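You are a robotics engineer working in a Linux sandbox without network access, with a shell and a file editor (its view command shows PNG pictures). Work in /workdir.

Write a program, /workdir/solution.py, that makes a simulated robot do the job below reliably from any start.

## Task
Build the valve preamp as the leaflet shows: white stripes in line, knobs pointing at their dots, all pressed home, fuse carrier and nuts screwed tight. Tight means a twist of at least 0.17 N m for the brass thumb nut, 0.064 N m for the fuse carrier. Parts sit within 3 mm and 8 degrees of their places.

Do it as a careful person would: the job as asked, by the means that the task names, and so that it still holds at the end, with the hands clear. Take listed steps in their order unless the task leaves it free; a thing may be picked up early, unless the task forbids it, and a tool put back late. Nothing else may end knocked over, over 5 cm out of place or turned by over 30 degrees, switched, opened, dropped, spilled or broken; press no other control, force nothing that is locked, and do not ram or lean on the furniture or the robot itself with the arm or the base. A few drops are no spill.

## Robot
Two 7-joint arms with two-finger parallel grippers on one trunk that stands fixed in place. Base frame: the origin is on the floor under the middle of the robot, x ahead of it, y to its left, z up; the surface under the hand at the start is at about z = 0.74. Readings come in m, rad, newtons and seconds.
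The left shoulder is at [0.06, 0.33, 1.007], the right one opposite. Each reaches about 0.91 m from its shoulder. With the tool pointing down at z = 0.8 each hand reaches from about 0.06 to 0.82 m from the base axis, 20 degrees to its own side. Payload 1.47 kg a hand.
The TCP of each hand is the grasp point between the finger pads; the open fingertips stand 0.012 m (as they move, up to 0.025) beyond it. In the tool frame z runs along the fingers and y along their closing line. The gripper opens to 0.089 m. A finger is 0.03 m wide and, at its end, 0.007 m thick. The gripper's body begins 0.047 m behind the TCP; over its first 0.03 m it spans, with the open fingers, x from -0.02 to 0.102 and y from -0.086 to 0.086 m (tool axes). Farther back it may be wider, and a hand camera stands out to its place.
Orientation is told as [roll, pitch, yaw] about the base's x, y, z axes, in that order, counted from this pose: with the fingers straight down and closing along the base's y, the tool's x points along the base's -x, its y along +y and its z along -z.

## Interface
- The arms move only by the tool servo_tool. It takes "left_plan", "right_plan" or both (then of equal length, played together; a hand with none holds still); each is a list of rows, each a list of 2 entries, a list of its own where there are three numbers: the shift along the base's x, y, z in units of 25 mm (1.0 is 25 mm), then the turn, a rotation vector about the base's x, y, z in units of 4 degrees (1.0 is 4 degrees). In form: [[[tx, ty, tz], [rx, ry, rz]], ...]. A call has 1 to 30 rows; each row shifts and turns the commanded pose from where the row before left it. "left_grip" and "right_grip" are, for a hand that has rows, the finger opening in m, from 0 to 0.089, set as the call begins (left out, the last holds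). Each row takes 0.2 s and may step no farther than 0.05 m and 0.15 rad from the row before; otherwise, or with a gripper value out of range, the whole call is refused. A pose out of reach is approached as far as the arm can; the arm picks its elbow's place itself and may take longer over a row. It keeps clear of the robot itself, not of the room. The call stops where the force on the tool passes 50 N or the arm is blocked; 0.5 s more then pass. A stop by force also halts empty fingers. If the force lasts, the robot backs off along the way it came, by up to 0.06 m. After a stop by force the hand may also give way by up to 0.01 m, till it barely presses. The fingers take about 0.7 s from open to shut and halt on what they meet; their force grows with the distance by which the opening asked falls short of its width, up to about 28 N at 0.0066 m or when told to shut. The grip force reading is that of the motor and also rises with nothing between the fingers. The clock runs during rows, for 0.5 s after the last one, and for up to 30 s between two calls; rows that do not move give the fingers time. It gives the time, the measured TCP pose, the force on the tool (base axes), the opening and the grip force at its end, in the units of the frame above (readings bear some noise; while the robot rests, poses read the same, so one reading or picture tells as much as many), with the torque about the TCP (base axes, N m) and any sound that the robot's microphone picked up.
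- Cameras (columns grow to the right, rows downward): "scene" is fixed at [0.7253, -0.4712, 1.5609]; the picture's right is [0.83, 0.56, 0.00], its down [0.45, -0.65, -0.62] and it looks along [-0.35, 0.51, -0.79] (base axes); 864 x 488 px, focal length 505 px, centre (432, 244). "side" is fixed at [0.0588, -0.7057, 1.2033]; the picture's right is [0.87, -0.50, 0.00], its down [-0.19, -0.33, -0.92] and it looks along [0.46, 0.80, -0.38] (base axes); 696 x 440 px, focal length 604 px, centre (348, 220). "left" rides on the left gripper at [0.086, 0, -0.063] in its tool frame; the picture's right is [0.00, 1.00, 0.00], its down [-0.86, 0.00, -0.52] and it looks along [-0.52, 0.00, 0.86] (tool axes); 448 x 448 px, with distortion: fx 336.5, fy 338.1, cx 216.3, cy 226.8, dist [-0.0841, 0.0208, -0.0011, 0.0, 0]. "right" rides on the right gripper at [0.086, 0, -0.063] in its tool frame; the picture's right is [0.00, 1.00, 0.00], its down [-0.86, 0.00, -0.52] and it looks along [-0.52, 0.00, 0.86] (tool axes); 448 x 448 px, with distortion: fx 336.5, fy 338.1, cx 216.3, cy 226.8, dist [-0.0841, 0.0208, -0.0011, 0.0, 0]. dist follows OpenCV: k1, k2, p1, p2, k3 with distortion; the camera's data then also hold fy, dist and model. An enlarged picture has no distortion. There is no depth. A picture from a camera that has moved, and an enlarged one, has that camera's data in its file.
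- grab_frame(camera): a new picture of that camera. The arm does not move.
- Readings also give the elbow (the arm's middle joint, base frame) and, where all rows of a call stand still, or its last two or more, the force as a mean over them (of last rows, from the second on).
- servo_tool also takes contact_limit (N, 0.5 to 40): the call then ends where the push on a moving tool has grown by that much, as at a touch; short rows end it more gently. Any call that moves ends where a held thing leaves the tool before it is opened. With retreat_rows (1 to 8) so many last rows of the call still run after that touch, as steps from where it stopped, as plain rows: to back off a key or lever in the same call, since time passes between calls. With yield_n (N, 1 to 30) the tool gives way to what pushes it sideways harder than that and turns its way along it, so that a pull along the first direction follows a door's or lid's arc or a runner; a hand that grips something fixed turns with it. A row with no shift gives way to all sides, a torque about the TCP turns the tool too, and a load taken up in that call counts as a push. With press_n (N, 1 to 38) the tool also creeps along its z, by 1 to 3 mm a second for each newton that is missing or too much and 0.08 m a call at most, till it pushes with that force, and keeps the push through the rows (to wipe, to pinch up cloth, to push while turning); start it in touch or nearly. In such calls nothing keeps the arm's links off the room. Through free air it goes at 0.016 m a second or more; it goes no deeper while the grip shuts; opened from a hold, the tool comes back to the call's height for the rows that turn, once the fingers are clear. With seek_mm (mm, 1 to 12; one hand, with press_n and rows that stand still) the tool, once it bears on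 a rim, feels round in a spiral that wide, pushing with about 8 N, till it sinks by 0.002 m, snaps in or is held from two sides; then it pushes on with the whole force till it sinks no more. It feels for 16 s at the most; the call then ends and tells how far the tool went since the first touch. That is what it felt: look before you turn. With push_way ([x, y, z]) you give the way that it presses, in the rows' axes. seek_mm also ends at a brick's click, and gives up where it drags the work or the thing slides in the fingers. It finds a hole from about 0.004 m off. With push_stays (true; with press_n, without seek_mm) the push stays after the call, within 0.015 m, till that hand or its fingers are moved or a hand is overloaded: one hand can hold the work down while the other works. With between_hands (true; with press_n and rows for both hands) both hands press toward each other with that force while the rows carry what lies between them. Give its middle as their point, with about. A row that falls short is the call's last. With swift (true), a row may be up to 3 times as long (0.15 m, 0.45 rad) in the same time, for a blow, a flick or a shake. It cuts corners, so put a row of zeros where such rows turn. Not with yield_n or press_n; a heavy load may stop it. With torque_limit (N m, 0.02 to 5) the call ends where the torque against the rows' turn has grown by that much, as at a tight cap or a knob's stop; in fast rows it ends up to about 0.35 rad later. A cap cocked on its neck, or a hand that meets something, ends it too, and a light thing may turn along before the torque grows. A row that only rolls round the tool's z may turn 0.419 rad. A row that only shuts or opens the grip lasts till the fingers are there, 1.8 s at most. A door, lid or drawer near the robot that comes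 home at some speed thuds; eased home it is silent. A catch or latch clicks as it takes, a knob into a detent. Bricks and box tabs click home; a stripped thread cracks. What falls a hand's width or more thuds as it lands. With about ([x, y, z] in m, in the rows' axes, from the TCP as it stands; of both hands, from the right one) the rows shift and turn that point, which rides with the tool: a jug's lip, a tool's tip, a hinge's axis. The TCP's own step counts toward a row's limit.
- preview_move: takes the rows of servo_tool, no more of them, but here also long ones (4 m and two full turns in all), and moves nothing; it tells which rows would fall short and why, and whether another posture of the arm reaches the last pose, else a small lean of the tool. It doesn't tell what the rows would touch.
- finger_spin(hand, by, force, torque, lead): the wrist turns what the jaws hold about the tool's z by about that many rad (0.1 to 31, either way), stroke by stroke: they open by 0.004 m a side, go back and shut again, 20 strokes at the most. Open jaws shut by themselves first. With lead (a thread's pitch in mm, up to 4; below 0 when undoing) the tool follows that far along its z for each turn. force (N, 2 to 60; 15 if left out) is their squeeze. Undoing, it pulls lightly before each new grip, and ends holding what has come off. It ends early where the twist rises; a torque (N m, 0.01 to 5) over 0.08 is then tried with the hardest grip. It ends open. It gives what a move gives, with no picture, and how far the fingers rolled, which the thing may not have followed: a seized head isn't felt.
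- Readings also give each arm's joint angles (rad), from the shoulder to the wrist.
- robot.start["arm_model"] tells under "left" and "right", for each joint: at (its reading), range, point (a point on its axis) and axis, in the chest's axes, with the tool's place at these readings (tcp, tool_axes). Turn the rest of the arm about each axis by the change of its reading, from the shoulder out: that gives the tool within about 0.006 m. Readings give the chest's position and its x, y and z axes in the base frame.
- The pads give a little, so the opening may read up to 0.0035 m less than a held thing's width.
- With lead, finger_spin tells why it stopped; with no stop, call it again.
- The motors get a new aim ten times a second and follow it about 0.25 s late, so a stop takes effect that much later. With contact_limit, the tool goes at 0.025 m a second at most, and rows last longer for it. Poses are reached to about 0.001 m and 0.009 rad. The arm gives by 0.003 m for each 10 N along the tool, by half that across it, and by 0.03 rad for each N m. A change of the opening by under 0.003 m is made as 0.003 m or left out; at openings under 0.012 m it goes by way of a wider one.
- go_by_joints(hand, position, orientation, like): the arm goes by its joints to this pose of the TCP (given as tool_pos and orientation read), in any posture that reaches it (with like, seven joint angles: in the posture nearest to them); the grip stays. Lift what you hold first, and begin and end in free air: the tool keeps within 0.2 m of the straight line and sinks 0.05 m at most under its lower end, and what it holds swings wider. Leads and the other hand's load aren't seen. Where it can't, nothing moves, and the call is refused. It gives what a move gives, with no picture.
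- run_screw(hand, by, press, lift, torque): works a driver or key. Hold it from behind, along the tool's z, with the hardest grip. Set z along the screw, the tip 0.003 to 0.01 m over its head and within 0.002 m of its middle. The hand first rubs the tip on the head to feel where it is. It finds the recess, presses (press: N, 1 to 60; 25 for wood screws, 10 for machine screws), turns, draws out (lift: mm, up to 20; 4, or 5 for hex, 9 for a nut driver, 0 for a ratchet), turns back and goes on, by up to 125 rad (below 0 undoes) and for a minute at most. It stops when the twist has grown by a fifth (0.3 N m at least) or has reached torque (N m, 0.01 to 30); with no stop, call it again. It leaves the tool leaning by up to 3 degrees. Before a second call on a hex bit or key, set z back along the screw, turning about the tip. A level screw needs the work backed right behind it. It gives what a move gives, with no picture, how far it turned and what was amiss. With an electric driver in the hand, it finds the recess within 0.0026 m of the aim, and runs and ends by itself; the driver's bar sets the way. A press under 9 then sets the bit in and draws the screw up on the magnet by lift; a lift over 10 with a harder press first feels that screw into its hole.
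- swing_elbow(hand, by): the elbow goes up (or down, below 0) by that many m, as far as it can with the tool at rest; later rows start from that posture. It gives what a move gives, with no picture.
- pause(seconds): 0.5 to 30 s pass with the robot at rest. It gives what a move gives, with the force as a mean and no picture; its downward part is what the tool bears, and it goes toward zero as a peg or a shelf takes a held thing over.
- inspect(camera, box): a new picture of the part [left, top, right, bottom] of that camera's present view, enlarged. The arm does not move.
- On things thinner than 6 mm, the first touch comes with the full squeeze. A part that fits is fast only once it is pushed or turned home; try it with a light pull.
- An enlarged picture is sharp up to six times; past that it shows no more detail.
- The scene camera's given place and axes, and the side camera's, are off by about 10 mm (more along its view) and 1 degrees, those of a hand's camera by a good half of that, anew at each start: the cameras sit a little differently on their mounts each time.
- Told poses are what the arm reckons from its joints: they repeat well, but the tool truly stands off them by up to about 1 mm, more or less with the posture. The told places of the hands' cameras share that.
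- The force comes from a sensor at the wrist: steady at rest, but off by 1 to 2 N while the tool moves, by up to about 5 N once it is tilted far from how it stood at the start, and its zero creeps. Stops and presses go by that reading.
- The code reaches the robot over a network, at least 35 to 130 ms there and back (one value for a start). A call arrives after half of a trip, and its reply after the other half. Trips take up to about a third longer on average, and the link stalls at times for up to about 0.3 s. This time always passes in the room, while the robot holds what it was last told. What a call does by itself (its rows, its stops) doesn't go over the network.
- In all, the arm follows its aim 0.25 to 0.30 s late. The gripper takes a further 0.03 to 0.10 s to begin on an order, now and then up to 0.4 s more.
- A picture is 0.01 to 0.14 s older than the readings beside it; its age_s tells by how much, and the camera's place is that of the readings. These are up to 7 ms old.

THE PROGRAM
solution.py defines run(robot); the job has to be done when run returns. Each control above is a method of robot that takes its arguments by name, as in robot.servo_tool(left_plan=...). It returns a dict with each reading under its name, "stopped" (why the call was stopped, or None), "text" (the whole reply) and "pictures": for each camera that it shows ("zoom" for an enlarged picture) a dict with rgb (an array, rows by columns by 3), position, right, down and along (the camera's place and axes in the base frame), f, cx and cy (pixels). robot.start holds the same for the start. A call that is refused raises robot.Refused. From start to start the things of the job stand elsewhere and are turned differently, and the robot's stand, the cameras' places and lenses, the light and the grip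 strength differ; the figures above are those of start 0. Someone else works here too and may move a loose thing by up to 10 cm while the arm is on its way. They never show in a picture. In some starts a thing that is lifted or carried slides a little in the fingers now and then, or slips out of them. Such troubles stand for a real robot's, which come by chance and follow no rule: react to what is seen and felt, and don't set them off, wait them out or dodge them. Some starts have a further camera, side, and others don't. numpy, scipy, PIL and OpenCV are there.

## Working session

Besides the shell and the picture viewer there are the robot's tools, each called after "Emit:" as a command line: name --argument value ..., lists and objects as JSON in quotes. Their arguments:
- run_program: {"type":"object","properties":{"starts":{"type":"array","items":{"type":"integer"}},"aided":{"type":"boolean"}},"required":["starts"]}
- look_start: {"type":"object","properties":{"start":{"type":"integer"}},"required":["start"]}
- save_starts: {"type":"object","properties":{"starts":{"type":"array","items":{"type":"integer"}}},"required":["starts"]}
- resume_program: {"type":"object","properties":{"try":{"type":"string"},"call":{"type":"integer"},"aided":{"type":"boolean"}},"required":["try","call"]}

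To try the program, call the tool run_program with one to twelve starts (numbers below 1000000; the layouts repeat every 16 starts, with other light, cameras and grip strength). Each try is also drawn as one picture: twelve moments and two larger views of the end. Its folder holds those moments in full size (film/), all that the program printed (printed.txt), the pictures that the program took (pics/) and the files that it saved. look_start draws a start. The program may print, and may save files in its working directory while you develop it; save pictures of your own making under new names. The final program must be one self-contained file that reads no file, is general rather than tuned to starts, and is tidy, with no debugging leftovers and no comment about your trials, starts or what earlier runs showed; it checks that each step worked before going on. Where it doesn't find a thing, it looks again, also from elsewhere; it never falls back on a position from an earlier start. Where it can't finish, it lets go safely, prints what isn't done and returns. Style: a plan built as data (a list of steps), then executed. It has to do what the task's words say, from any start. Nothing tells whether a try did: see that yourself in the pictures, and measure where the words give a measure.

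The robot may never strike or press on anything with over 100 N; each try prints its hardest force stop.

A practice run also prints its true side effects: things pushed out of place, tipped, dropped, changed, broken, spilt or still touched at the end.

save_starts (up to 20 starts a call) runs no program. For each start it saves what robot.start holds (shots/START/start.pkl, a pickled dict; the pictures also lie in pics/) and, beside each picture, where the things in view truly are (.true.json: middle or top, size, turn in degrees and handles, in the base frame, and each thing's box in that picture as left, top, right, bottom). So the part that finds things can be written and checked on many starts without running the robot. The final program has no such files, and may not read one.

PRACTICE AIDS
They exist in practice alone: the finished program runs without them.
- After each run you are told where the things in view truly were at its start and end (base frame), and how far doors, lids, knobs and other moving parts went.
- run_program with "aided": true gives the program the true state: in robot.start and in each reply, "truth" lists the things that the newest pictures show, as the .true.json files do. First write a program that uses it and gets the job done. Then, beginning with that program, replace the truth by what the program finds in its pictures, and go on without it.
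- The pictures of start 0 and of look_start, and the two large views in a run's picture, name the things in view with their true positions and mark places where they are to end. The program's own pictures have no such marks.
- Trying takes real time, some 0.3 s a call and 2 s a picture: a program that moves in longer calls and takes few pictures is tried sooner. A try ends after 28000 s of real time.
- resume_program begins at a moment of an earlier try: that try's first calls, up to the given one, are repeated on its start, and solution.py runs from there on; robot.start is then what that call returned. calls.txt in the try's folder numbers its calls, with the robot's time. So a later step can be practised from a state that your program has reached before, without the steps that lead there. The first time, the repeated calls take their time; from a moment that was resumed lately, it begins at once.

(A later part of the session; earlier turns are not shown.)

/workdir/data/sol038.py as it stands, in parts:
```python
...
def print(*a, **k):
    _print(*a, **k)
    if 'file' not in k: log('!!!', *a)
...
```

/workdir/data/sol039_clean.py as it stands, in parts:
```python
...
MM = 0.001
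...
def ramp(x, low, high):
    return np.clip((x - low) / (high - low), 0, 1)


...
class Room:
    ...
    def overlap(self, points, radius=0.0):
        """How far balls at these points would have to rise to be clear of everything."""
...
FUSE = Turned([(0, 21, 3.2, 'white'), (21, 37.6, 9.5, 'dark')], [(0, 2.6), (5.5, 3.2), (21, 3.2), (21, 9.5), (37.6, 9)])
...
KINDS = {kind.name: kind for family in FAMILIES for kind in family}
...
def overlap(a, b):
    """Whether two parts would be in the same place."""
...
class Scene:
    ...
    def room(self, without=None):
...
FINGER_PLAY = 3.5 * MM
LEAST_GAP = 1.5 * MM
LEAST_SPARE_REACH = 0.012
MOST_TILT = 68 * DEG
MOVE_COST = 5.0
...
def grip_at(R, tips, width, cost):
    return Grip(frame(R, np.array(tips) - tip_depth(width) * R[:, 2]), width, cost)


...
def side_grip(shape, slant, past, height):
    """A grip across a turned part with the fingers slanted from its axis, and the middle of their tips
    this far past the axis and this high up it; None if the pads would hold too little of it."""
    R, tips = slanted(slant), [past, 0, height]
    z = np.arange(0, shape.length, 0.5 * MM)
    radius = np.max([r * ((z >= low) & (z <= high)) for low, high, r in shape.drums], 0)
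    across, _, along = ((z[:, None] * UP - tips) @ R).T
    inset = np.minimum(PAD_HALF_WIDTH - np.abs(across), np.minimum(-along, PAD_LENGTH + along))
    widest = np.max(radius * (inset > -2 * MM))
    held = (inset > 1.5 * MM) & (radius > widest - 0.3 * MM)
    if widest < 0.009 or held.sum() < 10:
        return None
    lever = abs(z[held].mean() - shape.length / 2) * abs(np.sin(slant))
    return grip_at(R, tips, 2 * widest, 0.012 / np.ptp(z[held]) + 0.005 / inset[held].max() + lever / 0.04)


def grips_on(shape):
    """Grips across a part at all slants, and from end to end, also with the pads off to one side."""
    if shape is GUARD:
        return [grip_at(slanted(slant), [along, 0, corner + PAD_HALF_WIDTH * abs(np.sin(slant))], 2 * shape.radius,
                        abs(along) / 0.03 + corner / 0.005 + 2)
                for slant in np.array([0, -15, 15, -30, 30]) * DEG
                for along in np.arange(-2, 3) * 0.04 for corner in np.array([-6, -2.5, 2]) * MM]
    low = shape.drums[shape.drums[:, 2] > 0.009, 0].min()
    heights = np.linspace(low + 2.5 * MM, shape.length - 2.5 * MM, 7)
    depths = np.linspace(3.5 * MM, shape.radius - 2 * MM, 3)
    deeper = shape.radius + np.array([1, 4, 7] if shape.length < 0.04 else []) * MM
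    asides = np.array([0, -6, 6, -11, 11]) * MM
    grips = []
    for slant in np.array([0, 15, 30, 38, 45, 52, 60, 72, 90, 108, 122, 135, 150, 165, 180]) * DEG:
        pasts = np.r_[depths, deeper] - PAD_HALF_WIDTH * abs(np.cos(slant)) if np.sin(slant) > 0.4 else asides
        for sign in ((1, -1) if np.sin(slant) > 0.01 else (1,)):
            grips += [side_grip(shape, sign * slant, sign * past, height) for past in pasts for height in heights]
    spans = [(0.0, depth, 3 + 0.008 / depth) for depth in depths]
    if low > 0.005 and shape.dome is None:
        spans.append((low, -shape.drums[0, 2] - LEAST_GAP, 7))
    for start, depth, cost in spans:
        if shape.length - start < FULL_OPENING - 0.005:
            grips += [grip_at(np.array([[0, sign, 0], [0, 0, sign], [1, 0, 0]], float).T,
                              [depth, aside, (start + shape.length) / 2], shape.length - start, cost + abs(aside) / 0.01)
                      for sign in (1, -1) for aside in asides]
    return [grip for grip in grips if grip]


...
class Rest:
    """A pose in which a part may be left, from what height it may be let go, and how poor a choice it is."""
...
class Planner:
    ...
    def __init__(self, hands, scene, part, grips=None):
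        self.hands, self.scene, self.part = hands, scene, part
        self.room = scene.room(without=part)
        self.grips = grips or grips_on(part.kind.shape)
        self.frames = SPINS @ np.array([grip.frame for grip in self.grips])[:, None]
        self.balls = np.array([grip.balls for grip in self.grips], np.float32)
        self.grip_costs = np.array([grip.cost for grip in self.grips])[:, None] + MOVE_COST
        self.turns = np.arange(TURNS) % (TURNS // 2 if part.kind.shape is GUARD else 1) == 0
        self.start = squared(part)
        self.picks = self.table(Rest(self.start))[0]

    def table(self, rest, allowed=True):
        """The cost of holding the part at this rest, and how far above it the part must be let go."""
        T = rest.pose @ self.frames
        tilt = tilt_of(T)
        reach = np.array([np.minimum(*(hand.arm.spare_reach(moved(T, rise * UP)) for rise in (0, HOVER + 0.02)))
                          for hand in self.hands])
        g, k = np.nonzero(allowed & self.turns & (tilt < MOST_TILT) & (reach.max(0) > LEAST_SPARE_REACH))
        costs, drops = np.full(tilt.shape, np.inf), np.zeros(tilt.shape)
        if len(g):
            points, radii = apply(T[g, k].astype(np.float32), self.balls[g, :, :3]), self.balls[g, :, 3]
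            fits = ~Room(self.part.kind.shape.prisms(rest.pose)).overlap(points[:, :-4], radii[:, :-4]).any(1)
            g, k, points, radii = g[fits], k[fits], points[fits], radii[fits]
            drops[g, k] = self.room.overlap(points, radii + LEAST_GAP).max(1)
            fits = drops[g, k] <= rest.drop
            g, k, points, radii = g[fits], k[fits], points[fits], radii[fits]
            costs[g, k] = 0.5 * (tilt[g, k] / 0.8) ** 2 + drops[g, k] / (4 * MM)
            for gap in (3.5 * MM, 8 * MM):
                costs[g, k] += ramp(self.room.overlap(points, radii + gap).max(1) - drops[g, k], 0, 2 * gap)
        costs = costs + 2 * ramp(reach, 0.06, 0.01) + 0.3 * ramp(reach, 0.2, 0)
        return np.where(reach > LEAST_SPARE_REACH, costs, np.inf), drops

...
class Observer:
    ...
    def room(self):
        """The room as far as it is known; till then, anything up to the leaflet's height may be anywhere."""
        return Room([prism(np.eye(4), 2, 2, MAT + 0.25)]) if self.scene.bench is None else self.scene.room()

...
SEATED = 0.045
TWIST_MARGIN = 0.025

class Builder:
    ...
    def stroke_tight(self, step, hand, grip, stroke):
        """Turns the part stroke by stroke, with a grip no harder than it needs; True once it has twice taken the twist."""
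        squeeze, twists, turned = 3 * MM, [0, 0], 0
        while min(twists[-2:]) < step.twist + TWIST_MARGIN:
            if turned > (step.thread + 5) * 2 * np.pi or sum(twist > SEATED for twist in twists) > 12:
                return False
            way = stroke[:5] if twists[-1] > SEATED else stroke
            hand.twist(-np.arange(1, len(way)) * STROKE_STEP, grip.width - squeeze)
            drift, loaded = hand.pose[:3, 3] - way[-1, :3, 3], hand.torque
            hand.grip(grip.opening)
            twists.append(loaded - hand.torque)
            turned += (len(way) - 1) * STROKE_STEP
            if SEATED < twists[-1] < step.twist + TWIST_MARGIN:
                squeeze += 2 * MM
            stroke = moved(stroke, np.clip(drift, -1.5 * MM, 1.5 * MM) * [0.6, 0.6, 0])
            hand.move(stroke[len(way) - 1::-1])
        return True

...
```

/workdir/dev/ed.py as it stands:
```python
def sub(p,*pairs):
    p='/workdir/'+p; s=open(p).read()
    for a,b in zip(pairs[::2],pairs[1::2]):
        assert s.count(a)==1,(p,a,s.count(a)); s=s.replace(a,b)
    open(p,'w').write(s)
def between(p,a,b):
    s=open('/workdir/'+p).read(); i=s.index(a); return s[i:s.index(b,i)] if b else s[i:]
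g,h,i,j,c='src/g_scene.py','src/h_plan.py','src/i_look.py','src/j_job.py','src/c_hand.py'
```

```bash
cd /workdir/dev && python - <<'P'
from ed import *
sub(h,"LEAST_GAP = 1.5 * MM\n","LEAST_GAP = 1.5 * MM\nTIGHT_GAP = 0.7 * MM\n",
"""    if widest < 0.009 or held.sum() < 10:
        return None
    lever = abs(z[held].mean() - shape.length / 2) * abs(np.sin(slant))
    return grip_at(R, tips, 2 * widest, 0.012 / np.ptp(z[held]) + 0.005 / inset[held].max() + lever / 0.04)
""","""    thin = widest < 0.009
    if held.sum() < 10 or thin and (shape is not FUSE or widest == 0):
        return None
    lever = abs(z[held].mean() - shape.length / 2) * abs(np.sin(slant))
    return grip_at(R, tips, 2 * widest, 0.012 / np.ptp(z[held]) + 0.005 / inset[held].max() + lever / 0.04 + 12 * thin)
""",
"""    heights = np.linspace(low + 2.5 * MM, shape.length - 2.5 * MM, 7)
    depths = np.linspace(3.5 * MM, shape.radius - 2 * MM, 3)
    deeper = shape.radius + np.array([1, 4, 7] if shape.length < 0.04 else []) * MM
""","""    heights = np.linspace(low + 2.5 * MM, shape.length - 2.5 * MM, 7)
    depths = np.linspace(3.5 * MM, shape.radius - 2 * MM, 3)
    deeper = []
    if shape.length < 0.04:
        heights = np.r_[heights, np.arange(low - 4 * MM, -5 * MM, -7 * MM), shape.length + 4 * MM]
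        deeper = shape.radius + np.array([1, 4, 7]) * MM
""",
"self.picks = self.table(Rest(self.start))[0]","self.picks = self.table(Rest(self.start), least_gap=TIGHT_GAP)[0]",
"def table(self, rest, allowed=True):","def table(self, rest, allowed=True, least_gap=LEAST_GAP):",
"drops[g, k] = self.room.overlap(points, radii + LEAST_GAP).max(1)","drops[g, k] = self.room.overlap(points, radii + least_gap).max(1)",
"""            for gap in (3.5 * MM, 8 * MM):
                costs[g, k] += ramp(""","""            for gap, weight in ((LEAST_GAP, 3), (3.5 * MM, 2), (8 * MM, 1)):
                costs[g, k] += weight * ramp(""")
sub(j,"TWIST_MARGIN = 0.025","TWIST_MARGIN = 0.035",
"""sum(twist > SEATED for twist in twists) > 12:
                return False
""","""sum(twist > SEATED for twist in twists) > 12:
                return np.median(twists[-5:]) > step.twist
""")
P
export OMP_NUM_THREADS=1 OPENBLAS_NUM_THREADS=1; python mcv.py; python - <<'P'
from lab import *
for k in('fuse carrier','nut','red knob','can'): G=grips_on(KINDS[k].shape); print(k,len(G),sum(g.width<.01 for g in G))
P
```

```text
mcfail_0_14_8.pkl fuse carrier F1 picks 70 ['fuse :r t1>0 w19 c2.2 lie', 'fuse :r t54>38 w19 c2.7 hole', 'fuse :r t0>0 w19 c1.6'] 9s
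mcfail_0_34_8.pkl fuse carrier F1 picks 0 ['X'] 3s
mcfail_1_126_2.pkl valve V3 picks 0 ['X'] 1s
fuse carrier 1157 148
nut 930 0
red knob 973 0
can 534 0
```

```bash
cd /workdir; ls; ls src dev data exp; cmp solution.py data/sol039_clean.py && echo same; cat build.sh; wc -l src/*; cp solution.py /tmp/sol_backup.py
```

```text
build.sh
data
dev
ds.py
exp
fits.sh
last.sh
lg.sh
mk.sh
mont.py
pics
runs
short.sh
shots
solution.py
src
start0
v
data:
0.pkl
1.pkl
10.pkl
11.pkl
12.pkl
13.pkl
14.pkl
15.pkl
2.pkl
3.pkl
4.pkl
5.pkl
6.pkl
7.pkl
8.pkl
9.pkl
cal16.pkl
cal17.pkl
cal18.pkl
cal19.pkl
cal20.pkl
cal21.pkl
cal22.pkl
cal23.pkl
cal24.pkl
cal25.pkl
cal26.pkl
cal27.pkl
cal28.pkl
gt16.pkl
gt17.pkl
gt18.pkl
gt19.pkl
gt20.pkl
gt21.pkl
gt22.pkl
gt23.pkl
gt24.pkl
gt25.pkl
gt26.pkl
gt27.pkl
gt28.pkl
mcfail_0_14_8.pkl
mcfail_0_34_8.pkl
mcfail_1_126_2.pkl
scene16.pkl
scene17.pkl
scene19.pkl
scene20.pkl
scene21.pkl
scene22.pkl
scene23.pkl
scene24.pkl
scene25.pkl
scene26.pkl
scene27.pkl
scene28.pkl
sol038.py
sol039_clean.py

dev:
bench.py
cal.py
col.py
core.py
ed.py
edges.py
lab.py
leaf.py
m1.py
m2.py
m3.py
mc.py
mcv.py
mkgt.py
ortho.py
ov.py
prof.py
prof2.py
prof3.py
resume.py
show.py
t_cal.py
t_dbg.py
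t_find.py
t_flat.py
t_h2.py
t_h3.py
t_held.py
t_hm.py
t_holes.py
t_ik.py
t_map.py
t_mark.py
t_ov.py
t_plan.py
t_prev.py
t_x.py
t_y.py
wrap.py

exp:
_resume.py
base.py
e1.py
e10.py
e2.py
e3.py
e4.py
e5.py
e6.py
e7.py
e8.py
e9.py
lim.py
sub1.py
x1.py
x2.py
x3.py

src:
a_geometry.py
b_arm.py
c_hand.py
d_sight.py
e_shapes.py
f_search.py
g_scene.py
h_plan.py
i_look.py
j_job.py
same
#!/bin/bash
# build.sh [dev [extra file]]: concatenates src into solution.py
cd /workdir; cat src/*.py > solution.py
if [ "$1" = dev ]; then cat dev/wrap.py $2 >> solution.py; fi
python -c "import ast;ast.parse(open('/workdir/solution.py').read())"
   113 src/a_geometry.py
   187 src/b_arm.py
   176 src/c_hand.py
   168 src/d_sight.py
   164 src/e_shapes.py
    90 src/f_search.py
   240 src/g_scene.py
   291 src/h_plan.py
   244 src/i_look.py
   357 src/j_job.py
  2030 total
```

```bash
cd /workdir; cat src/*.py > /tmp/new.py; diff data/sol039_clean.py /tmp/new.py; cat src/h_plan.py
```

```text
1147a1148
> TIGHT_GAP = 0.7 * MM
1190c1191,1192
<     if widest < 0.009 or held.sum() < 10:
---
>     thin = widest < 0.009
>     if held.sum() < 10 or thin and (shape is not FUSE or widest == 0):
1193c1195
<     return grip_at(R, tips, 2 * widest, 0.012 / np.ptp(z[held]) + 0.005 / inset[held].max() + lever / 0.04)
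---
>     return grip_at(R, tips, 2 * widest, 0.012 / np.ptp(z[held]) + 0.005 / inset[held].max() + lever / 0.04 + 12 * thin)
1206c1208,1211
<     deeper = shape.radius + np.array([1, 4, 7] if shape.length < 0.04 else []) * MM
---
>     deeper = []
>     if shape.length < 0.04:
>         heights = np.r_[heights, np.arange(low - 4 * MM, -5 * MM, -7 * MM), shape.length + 4 * MM]
>         deeper = shape.radius + np.array([1, 4, 7]) * MM
1320c1325
<         self.picks = self.table(Rest(self.start))[0]
---
>         self.picks = self.table(Rest(self.start), least_gap=TIGHT_GAP)[0]
1322c1327
<     def table(self, rest, allowed=True):
---
>     def table(self, rest, allowed=True, least_gap=LEAST_GAP):
1334c1339
<             drops[g, k] = self.room.overlap(points, radii + LEAST_GAP).max(1)
---
>             drops[g, k] = self.room.overlap(points, radii + least_gap).max(1)
1338,1339c1343,1344
<             for gap in (3.5 * MM, 8 * MM):
<                 costs[g, k] += ramp(self.room.overlap(points, radii + gap).max(1) - drops[g, k], 0, 2 * gap)
---
>             for gap, weight in ((LEAST_GAP, 3), (3.5 * MM, 2), (8 * MM, 1)):
>                 costs[g, k] += weight * ramp(self.room.overlap(points, radii + gap).max(1) - drops[g, k], 0, 2 * gap)
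1717c1722
< TWIST_MARGIN = 0.025
---
> TWIST_MARGIN = 0.035
1998c2003
<                 return False
---
>                 return np.median(twists[-5:]) > step.twist


# ---------------------------------------------------------------- choosing grips and moves

TURNS = 24
SPINS = frame(about_z(np.arange(TURNS) * 2 * np.pi / TURNS))
SPIN_SUMS = (np.arange(TURNS)[:, None] + np.arange(TURNS)) % TURNS
FINGER_PLAY = 3.5 * MM
LEAST_GAP = 1.5 * MM
TIGHT_GAP = 0.7 * MM
LEAST_SPARE_REACH = 0.012
MOST_TILT = 68 * DEG
MOVE_COST = 5.0
HOVER = 0.035


@dataclass
class Grip:
    """The tool's frame in the part's, how wide the part is there, and how poor a hold that is."""
    frame: np.ndarray
    width: float
    cost: float

    @property
    def opening(self):
        return min(self.width + 2 * FINGER_PLAY, FULL_OPENING)

    @property
    def balls(self):
        """The open hand, then the four corners of the fingertips as they are when shut on the part."""
        corners = grid([-PAD_HALF_WIDTH, PAD_HALF_WIDTH], [-self.width / 2, self.width / 2], [tip_depth(self.width)], [0])
        return np.vstack([finger_balls(self.opening), HOUSING_BALLS + [0, 0, 0, 3 * MM], corners])


def grip_at(R, tips, width, cost):
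    return Grip(frame(R, np.array(tips) - tip_depth(width) * R[:, 2]), width, cost)


def slanted(slant):
    return rotation([0, -slant, 0]) @ FINGERS_DOWN


def side_grip(shape, slant, past, height):
    """A grip across a turned part with the fingers slanted from its axis, and the middle of their tips
    this far past the axis and this high up it; None if the pads would hold too little of it."""
    R, tips = slanted(slant), [past, 0, height]
    z = np.arange(0, shape.length, 0.5 * MM)
    radius = np.max([r * ((z >= low) & (z <= high)) for low, high, r in shape.drums], 0)
    across, _, along = ((z[:, None] * UP - tips) @ R).T
    inset = np.minimum(PAD_HALF_WIDTH - np.abs(across), np.minimum(-along, PAD_LENGTH + along))
    widest = np.max(radius * (inset > -2 * MM))
    held = (inset > 1.5 * MM) & (radius > widest - 0.3 * MM)
    thin = widest < 0.009
    if held.sum() < 10 or thin and (shape is not FUSE or widest == 0):
        return None
    lever = abs(z[held].mean() - shape.length / 2) * abs(np.sin(slant))
    return grip_at(R, tips, 2 * widest, 0.012 / np.ptp(z[held]) + 0.005 / inset[held].max() + lever / 0.04 + 12 * thin)


def grips_on(shape):
    """Grips across a part at all slants, and from end to end, also with the pads off to one side."""
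    if shape is GUARD:
        return [grip_at(slanted(slant), [along, 0, corner + PAD_HALF_WIDTH * abs(np.sin(slant))], 2 * shape.radius,
                        abs(along) / 0.03 + corner / 0.005 + 2)
                for slant in np.array([0, -15, 15, -30, 30]) * DEG
                for along in np.arange(-2, 3) * 0.04 for corner in np.array([-6, -2.5, 2]) * MM]
    low = shape.drums[shape.drums[:, 2] > 0.009, 0].min()
    heights = np.linspace(low + 2.5 * MM, shape.length - 2.5 * MM, 7)
    depths = np.linspace(3.5 * MM, shape.radius - 2 * MM, 3)
    deeper = []
    if shape.length < 0.04:
        heights = np.r_[heights, np.arange(low - 4 * MM, -5 * MM, -7 * MM), shape.length + 4 * MM]
        deeper = shape.radius + np.array([1, 4, 7]) * MM
    asides = np.array([0, -6, 6, -11, 11]) * MM
    grips = []
    for slant in np.array([0, 15, 30, 38, 45, 52, 60, 72, 90, 108, 122, 135, 150, 165, 180]) * DEG:
        pasts = np.r_[depths, deeper] - PAD_HALF_WIDTH * abs(np.cos(slant)) if np.sin(slant) > 0.4 else asides
        for sign in ((1, -1) if np.sin(slant) > 0.01 else (1,)):
            grips += [side_grip(shape, sign * slant, sign * past, height) for past in pasts for height in heights]
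    spans = [(0.0, depth, 3 + 0.008 / depth) for depth in depths]
    if low > 0.005 and shape.dome is None:
        spans.append((low, -shape.drums[0, 2] - LEAST_GAP, 7))
    for start, depth, cost in spans:
        if shape.length - start < FULL_OPENING - 0.005:
            grips += [grip_at(np.array([[0, sign, 0], [0, 0, sign], [1, 0, 0]], float).T,
                              [depth, aside, (start + shape.length) / 2], shape.length - start, cost + abs(aside) / 0.01)
                      for sign in (1, -1) for aside in asides]
    return [grip for grip in grips if grip]


@dataclass(eq=False)
class Rest:
    """A pose in which a part may be left, from what height it may be let go, and how poor a choice it is."""
    pose: np.ndarray
    drop: float = 0.0
    in_hole: bool = False
    cost: float = 0.0


@dataclass
class Move:
    """One hand takes a part at the tool pose pick and lets it go at the tool pose put."""
    hand: Hand
    part: Part
    grip: Grip
    rest: Rest
    pick: np.ndarray
    put: np.ndarray

    @property
    def load(self):
        return np.pad(apply(inverse(self.grip.frame), self.part.kind.shape.skin), ((0, 0), (0, 1)))


def squared(part):
    """The part's pose as it rests; unless its mark is known, turned about its axis so that its y is level."""
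    T, middle = part.pose, part.kind.shape.middle
    tilt = np.arccos(np.clip(T[2, 2], -1, 1))
    if np.sin(tilt) < 0.08:
        R = about_z(heading(T)) @ rotation([0, np.pi * (tilt > 1), 0])
    else:
        R = about_z(np.arctan2(T[1, 2], T[0, 2])) @ rotation([0, tilt, 0])
    return frame(R, point(T, *middle) - R @ middle)


def free_spots(bench, room, count):
    """The roomiest places on the mat, each with the radius that is free round it."""
    step = 0.005
    xs, ys = np.arange(-0.405, 0.41, step), np.arange(-0.175, 0.365, step)
    places = apply(bench, grid(xs, ys, [0]))
    free = np.abs(room.height(places) - MAT) < MM
    space = ndimage.distance_transform_edt(free.reshape(len(xs), -1)).ravel() * step - step / 2
    merit, spots = np.minimum(space, 0.06) - 0.1 * ramp(places[:, 0], 0.55, 1.0), []
    for _ in range(count):
        k = merit.argmax()
        spots.append((places[k], space[k]))
        merit[distance(places, places[k]) < 0.09] = -1
    return spots


def upright_rests(kind, scene, room):
    """Free holes of the racks, or free spots of the mat, where a part of this kind stands."""
    radius = kind.shape.radius
    if kind.spigot:
        return [Rest(pose, kind.spigot - 7 * MM, True) for pose in scene.rack_poses(kind)
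                if not room.overlap(point(pose, 0, 0, kind.spigot + radius + 0.004), radius + 0.003)]
    return [Rest(level(*place, heading(scene.bench)), 4 * MM, cost=0.02 / space)
            for place, space in free_spots(scene.bench, room, 8) if space > radius + 0.008]


def lying_rests(kind, scene, room):
    shape, rests = kind.shape, []
    for place, space in free_spots(scene.bench, room, 6):
        for yaw in heading(scene.bench) + np.arange(8) * np.pi / 4:
            R = about_z(yaw) @ rotation([0, np.pi / 2, 0])
            pose = frame(R, place + shape.radius * UP - shape.length / 2 * R[:, 2])
            axis = apply(pose, np.linspace(0.2, 0.8, 4)[:, None] * shape.length * UP)
            if not room.overlap(axis + 0.012 * UP, shape.radius + 0.011).any():
                rests.append(Rest(pose, 9 * MM, cost=0.04 / space))
    return rests


def upturned_rests(kind, scene, room):
    shape = kind.shape
    return [Rest(frame(rotation([0, np.pi, 0]), place + shape.length * UP), 3 * MM, cost=0.04 / space)
            for place, space in free_spots(scene.bench, room, 6) if space > 0.03 and shape.dome is None]


RESTS = (upright_rests, lying_rests, upturned_rests)


class Planner:
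    """Finds the first of the fewest and safest moves that bring a part to a goal.

    Its tables hold a cost for each hand, each grip and each of TURNS turns of that grip round the part.
    """

    def __init__(self, hands, scene, part, grips=None):
        self.hands, self.scene, self.part = hands, scene, part
        self.room = scene.room(without=part)
        self.grips = grips or grips_on(part.kind.shape)
        self.frames = SPINS @ np.array([grip.frame for grip in self.grips])[:, None]
        self.balls = np.array([grip.balls for grip in self.grips], np.float32)
        self.grip_costs = np.array([grip.cost for grip in self.grips])[:, None] + MOVE_COST
        self.turns = np.arange(TURNS) % (TURNS // 2 if part.kind.shape is GUARD else 1) == 0
        self.start = squared(part)
        self.picks = self.table(Rest(self.start), least_gap=TIGHT_GAP)[0]

    def table(self, rest, allowed=True, least_gap=LEAST_GAP):
        """The cost of holding the part at this rest, and how far above it the part must be let go."""
        T = rest.pose @ self.frames
        tilt = tilt_of(T)
        reach = np.array([np.minimum(*(hand.arm.spare_reach(moved(T, rise * UP)) for rise in (0, HOVER + 0.02)))
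                          for hand in self.hands])
        g, k = np.nonzero(allowed & self.turns & (tilt < MOST_TILT) & (reach.max(0) > LEAST_SPARE_REACH))
        costs, drops = np.full(tilt.shape, np.inf), np.zeros(tilt.shape)
        if len(g):
            points, radii = apply(T[g, k].astype(np.float32), self.balls[g, :, :3]), self.balls[g, :, 3]
            fits = ~Room(self.part.kind.shape.prisms(rest.pose)).overlap(points[:, :-4], radii[:, :-4]).any(1)
            g, k, points, radii = g[fits], k[fits], points[fits], radii[fits]
            drops[g, k] = self.room.overlap(points, radii + least_gap).max(1)
            fits = drops[g, k] <= rest.drop
            g, k, points, radii = g[fits], k[fits], points[fits], radii[fits]
            costs[g, k] = 0.5 * (tilt[g, k] / 0.8) ** 2 + drops[g, k] / (4 * MM)
            for gap, weight in ((LEAST_GAP, 3), (3.5 * MM, 2), (8 * MM, 1)):
                costs[g, k] += weight * ramp(self.room.overlap(points, radii + gap).max(1) - drops[g, k], 0, 2 * gap)
        costs = costs + 2 * ramp(reach, 0.06, 0.01) + 0.3 * ramp(reach, 0.2, 0)
        return np.where(reach > LEAST_SPARE_REACH, costs, np.inf), drops

    def next_move(self, goal):
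        """The move to make now, or None. The last move is made from an upright rest, with the hand nearly upright."""
        kind, slants = self.part.kind, tilt_of(self.frames)
        table, drops = self.table(goal, slants < 31 * DEG)
        right_way = np.arange(TURNS) == 0 if self.part.marked else self.turns
        options = [(goal, table + 8 * slants, drops, np.where(right_way, 0, np.inf))]
        move = self.choose(options) if self.part.upright else None
        tables = []
        for more_rests in RESTS[:2]:
            if move is None and options and kind.shape is not GUARD and np.isfinite(self.picks).any():
                onward = np.min([(table[..., SPIN_SUMS] + left).min(-1) for _, table, _, left in options], 0)
                onward = onward + self.grip_costs
                useful = np.isfinite(onward).any((0, 2)) | np.isfinite(self.picks).any((0, 2)) | (more_rests is upright_rests)
                tables += [(rest, *self.table(rest, useful[:, None])) for rest in more_rests(kind, self.scene, self.room)]
                options = [(rest, table, drops, (table[..., SPIN_SUMS] + onward[:, :, None]).min((0, 1, 3))
                            + rest.cost + 1.5 * distance([self.start[:3, 3], goal.pose[:3, 3]], rest.pose[:3, 3]).sum())
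                           for rest, table, drops in tables]
                move = self.choose(options)
        return move

    def move_aside(self, away_from):
        """A move that takes the part to a roomy spot some way from where this part is, or None."""
        for more_rests in RESTS:
            move = self.choose([(rest, *self.table(rest, np.isfinite(self.picks).any((0, 2))[:, None]), np.full(TURNS, rest.cost))
                                for rest in more_rests(self.part.kind, self.scene, self.room)
                                if distance(rest.pose[:2, 3], away_from.middle[:2]) > 0.1])
            if move:
                return move
        return None

    def way_down(self, origin):
        """A move that sets down the part, which the one hand holds by the one grip, or None."""
        (hand,), (grip,), kind = self.hands, self.grips, self.part.kind
        rests = [Rest(origin, 4 * MM)] if kind.shape is GUARD else [
            replace(rest, cost=rest.cost + MOVE_COST * rank + 1.5 * distance(origin[:3, 3], rest.pose[:3, 3]))
            for rank, more_rests in enumerate(RESTS) for rest in more_rests(kind, self.scene, self.room)]
        moves = []
        for rest in rests:
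            costs, drops = self.table(rest)
            moves += [(rest.cost + cost, Move(hand, self.part, grip, rest, hand.pose, moved(rest.pose @ T, drop * UP)))
                      for cost, drop, T in zip(costs[0, 0], drops[0], self.frames[0]) if np.isfinite(cost)]
        for _, move in sorted(moves, key=lambda entry: entry[0])[:60]:
            if route(hand.arm, hand.joints, hand.pose, move.put, np.vstack([hand.balls, move.load]), self.room):
                return move
        return None

    def choose(self, options):
        """The cheapest move that the arm can really make to one of these options:
        (rest, its table, its drops, the cost that is left for each turn of the part there)."""
        h, g, k = np.nonzero(np.isfinite(self.picks))
        first = (self.picks + self.grip_costs)[h, g, k, None]
        totals = np.array([first + table[h[:, None], g[:, None], SPIN_SUMS[k]] + left for _, table, _, left in options])
        order = np.flatnonzero(np.isfinite(totals))
        refused = {hand: np.reshape(hand.failed_at, (-1, 4, 4)) for hand in self.hands}
        for index in order[totals.ravel()[order].argsort()[:20000]]:
            option, n, turn = np.unravel_index(index, totals.shape)
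            rest, _, drops, _ = options[option]
            hand, spin = self.hands[h[n]], SPIN_SUMS[k[n], turn]
            grip = replace(self.grips[g[n]], frame=self.frames[g[n], k[n]])
            move = Move(hand, self.part, grip, rest, self.start @ grip.frame,
                        moved(rest.pose @ self.frames[g[n], spin], drops[g[n], spin] * UP))
            if not any(alike(pose, refused[hand]).any() for pose in (move.pick, move.put)):
                fault = self.first_fault(move)
                if fault is None:
                    return move
                refused[hand] = np.concatenate([refused[hand], fault[None]])
                if sum(map(len, refused.values())) > 60:
                    break
        return None

    def first_fault(self, move):
        """The first of a move's two poses that the arm has no way to, or None."""
        arm, balls = move.hand.arm, hand_balls(move.grip.opening)
        there = route(arm, HOME_POSTURE, move.hand.home, moved(move.pick, HOVER * UP), balls, self.scene.room())
        joints = there and arm.follow(there[1], straight(there[0][-1], move.pick), self.room)
        if joints is None:
            return move.pick
        return None if route(arm, joints, move.pick, move.put, np.vstack([balls, move.load]), self.room) else move.put


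def alike(T, others):
    return (distance(T[:3, 3], others[:, :3, 3]) < 0.05) & (np.abs(others - T)[:, :3, :3].max((1, 2)) < 0.17)
```

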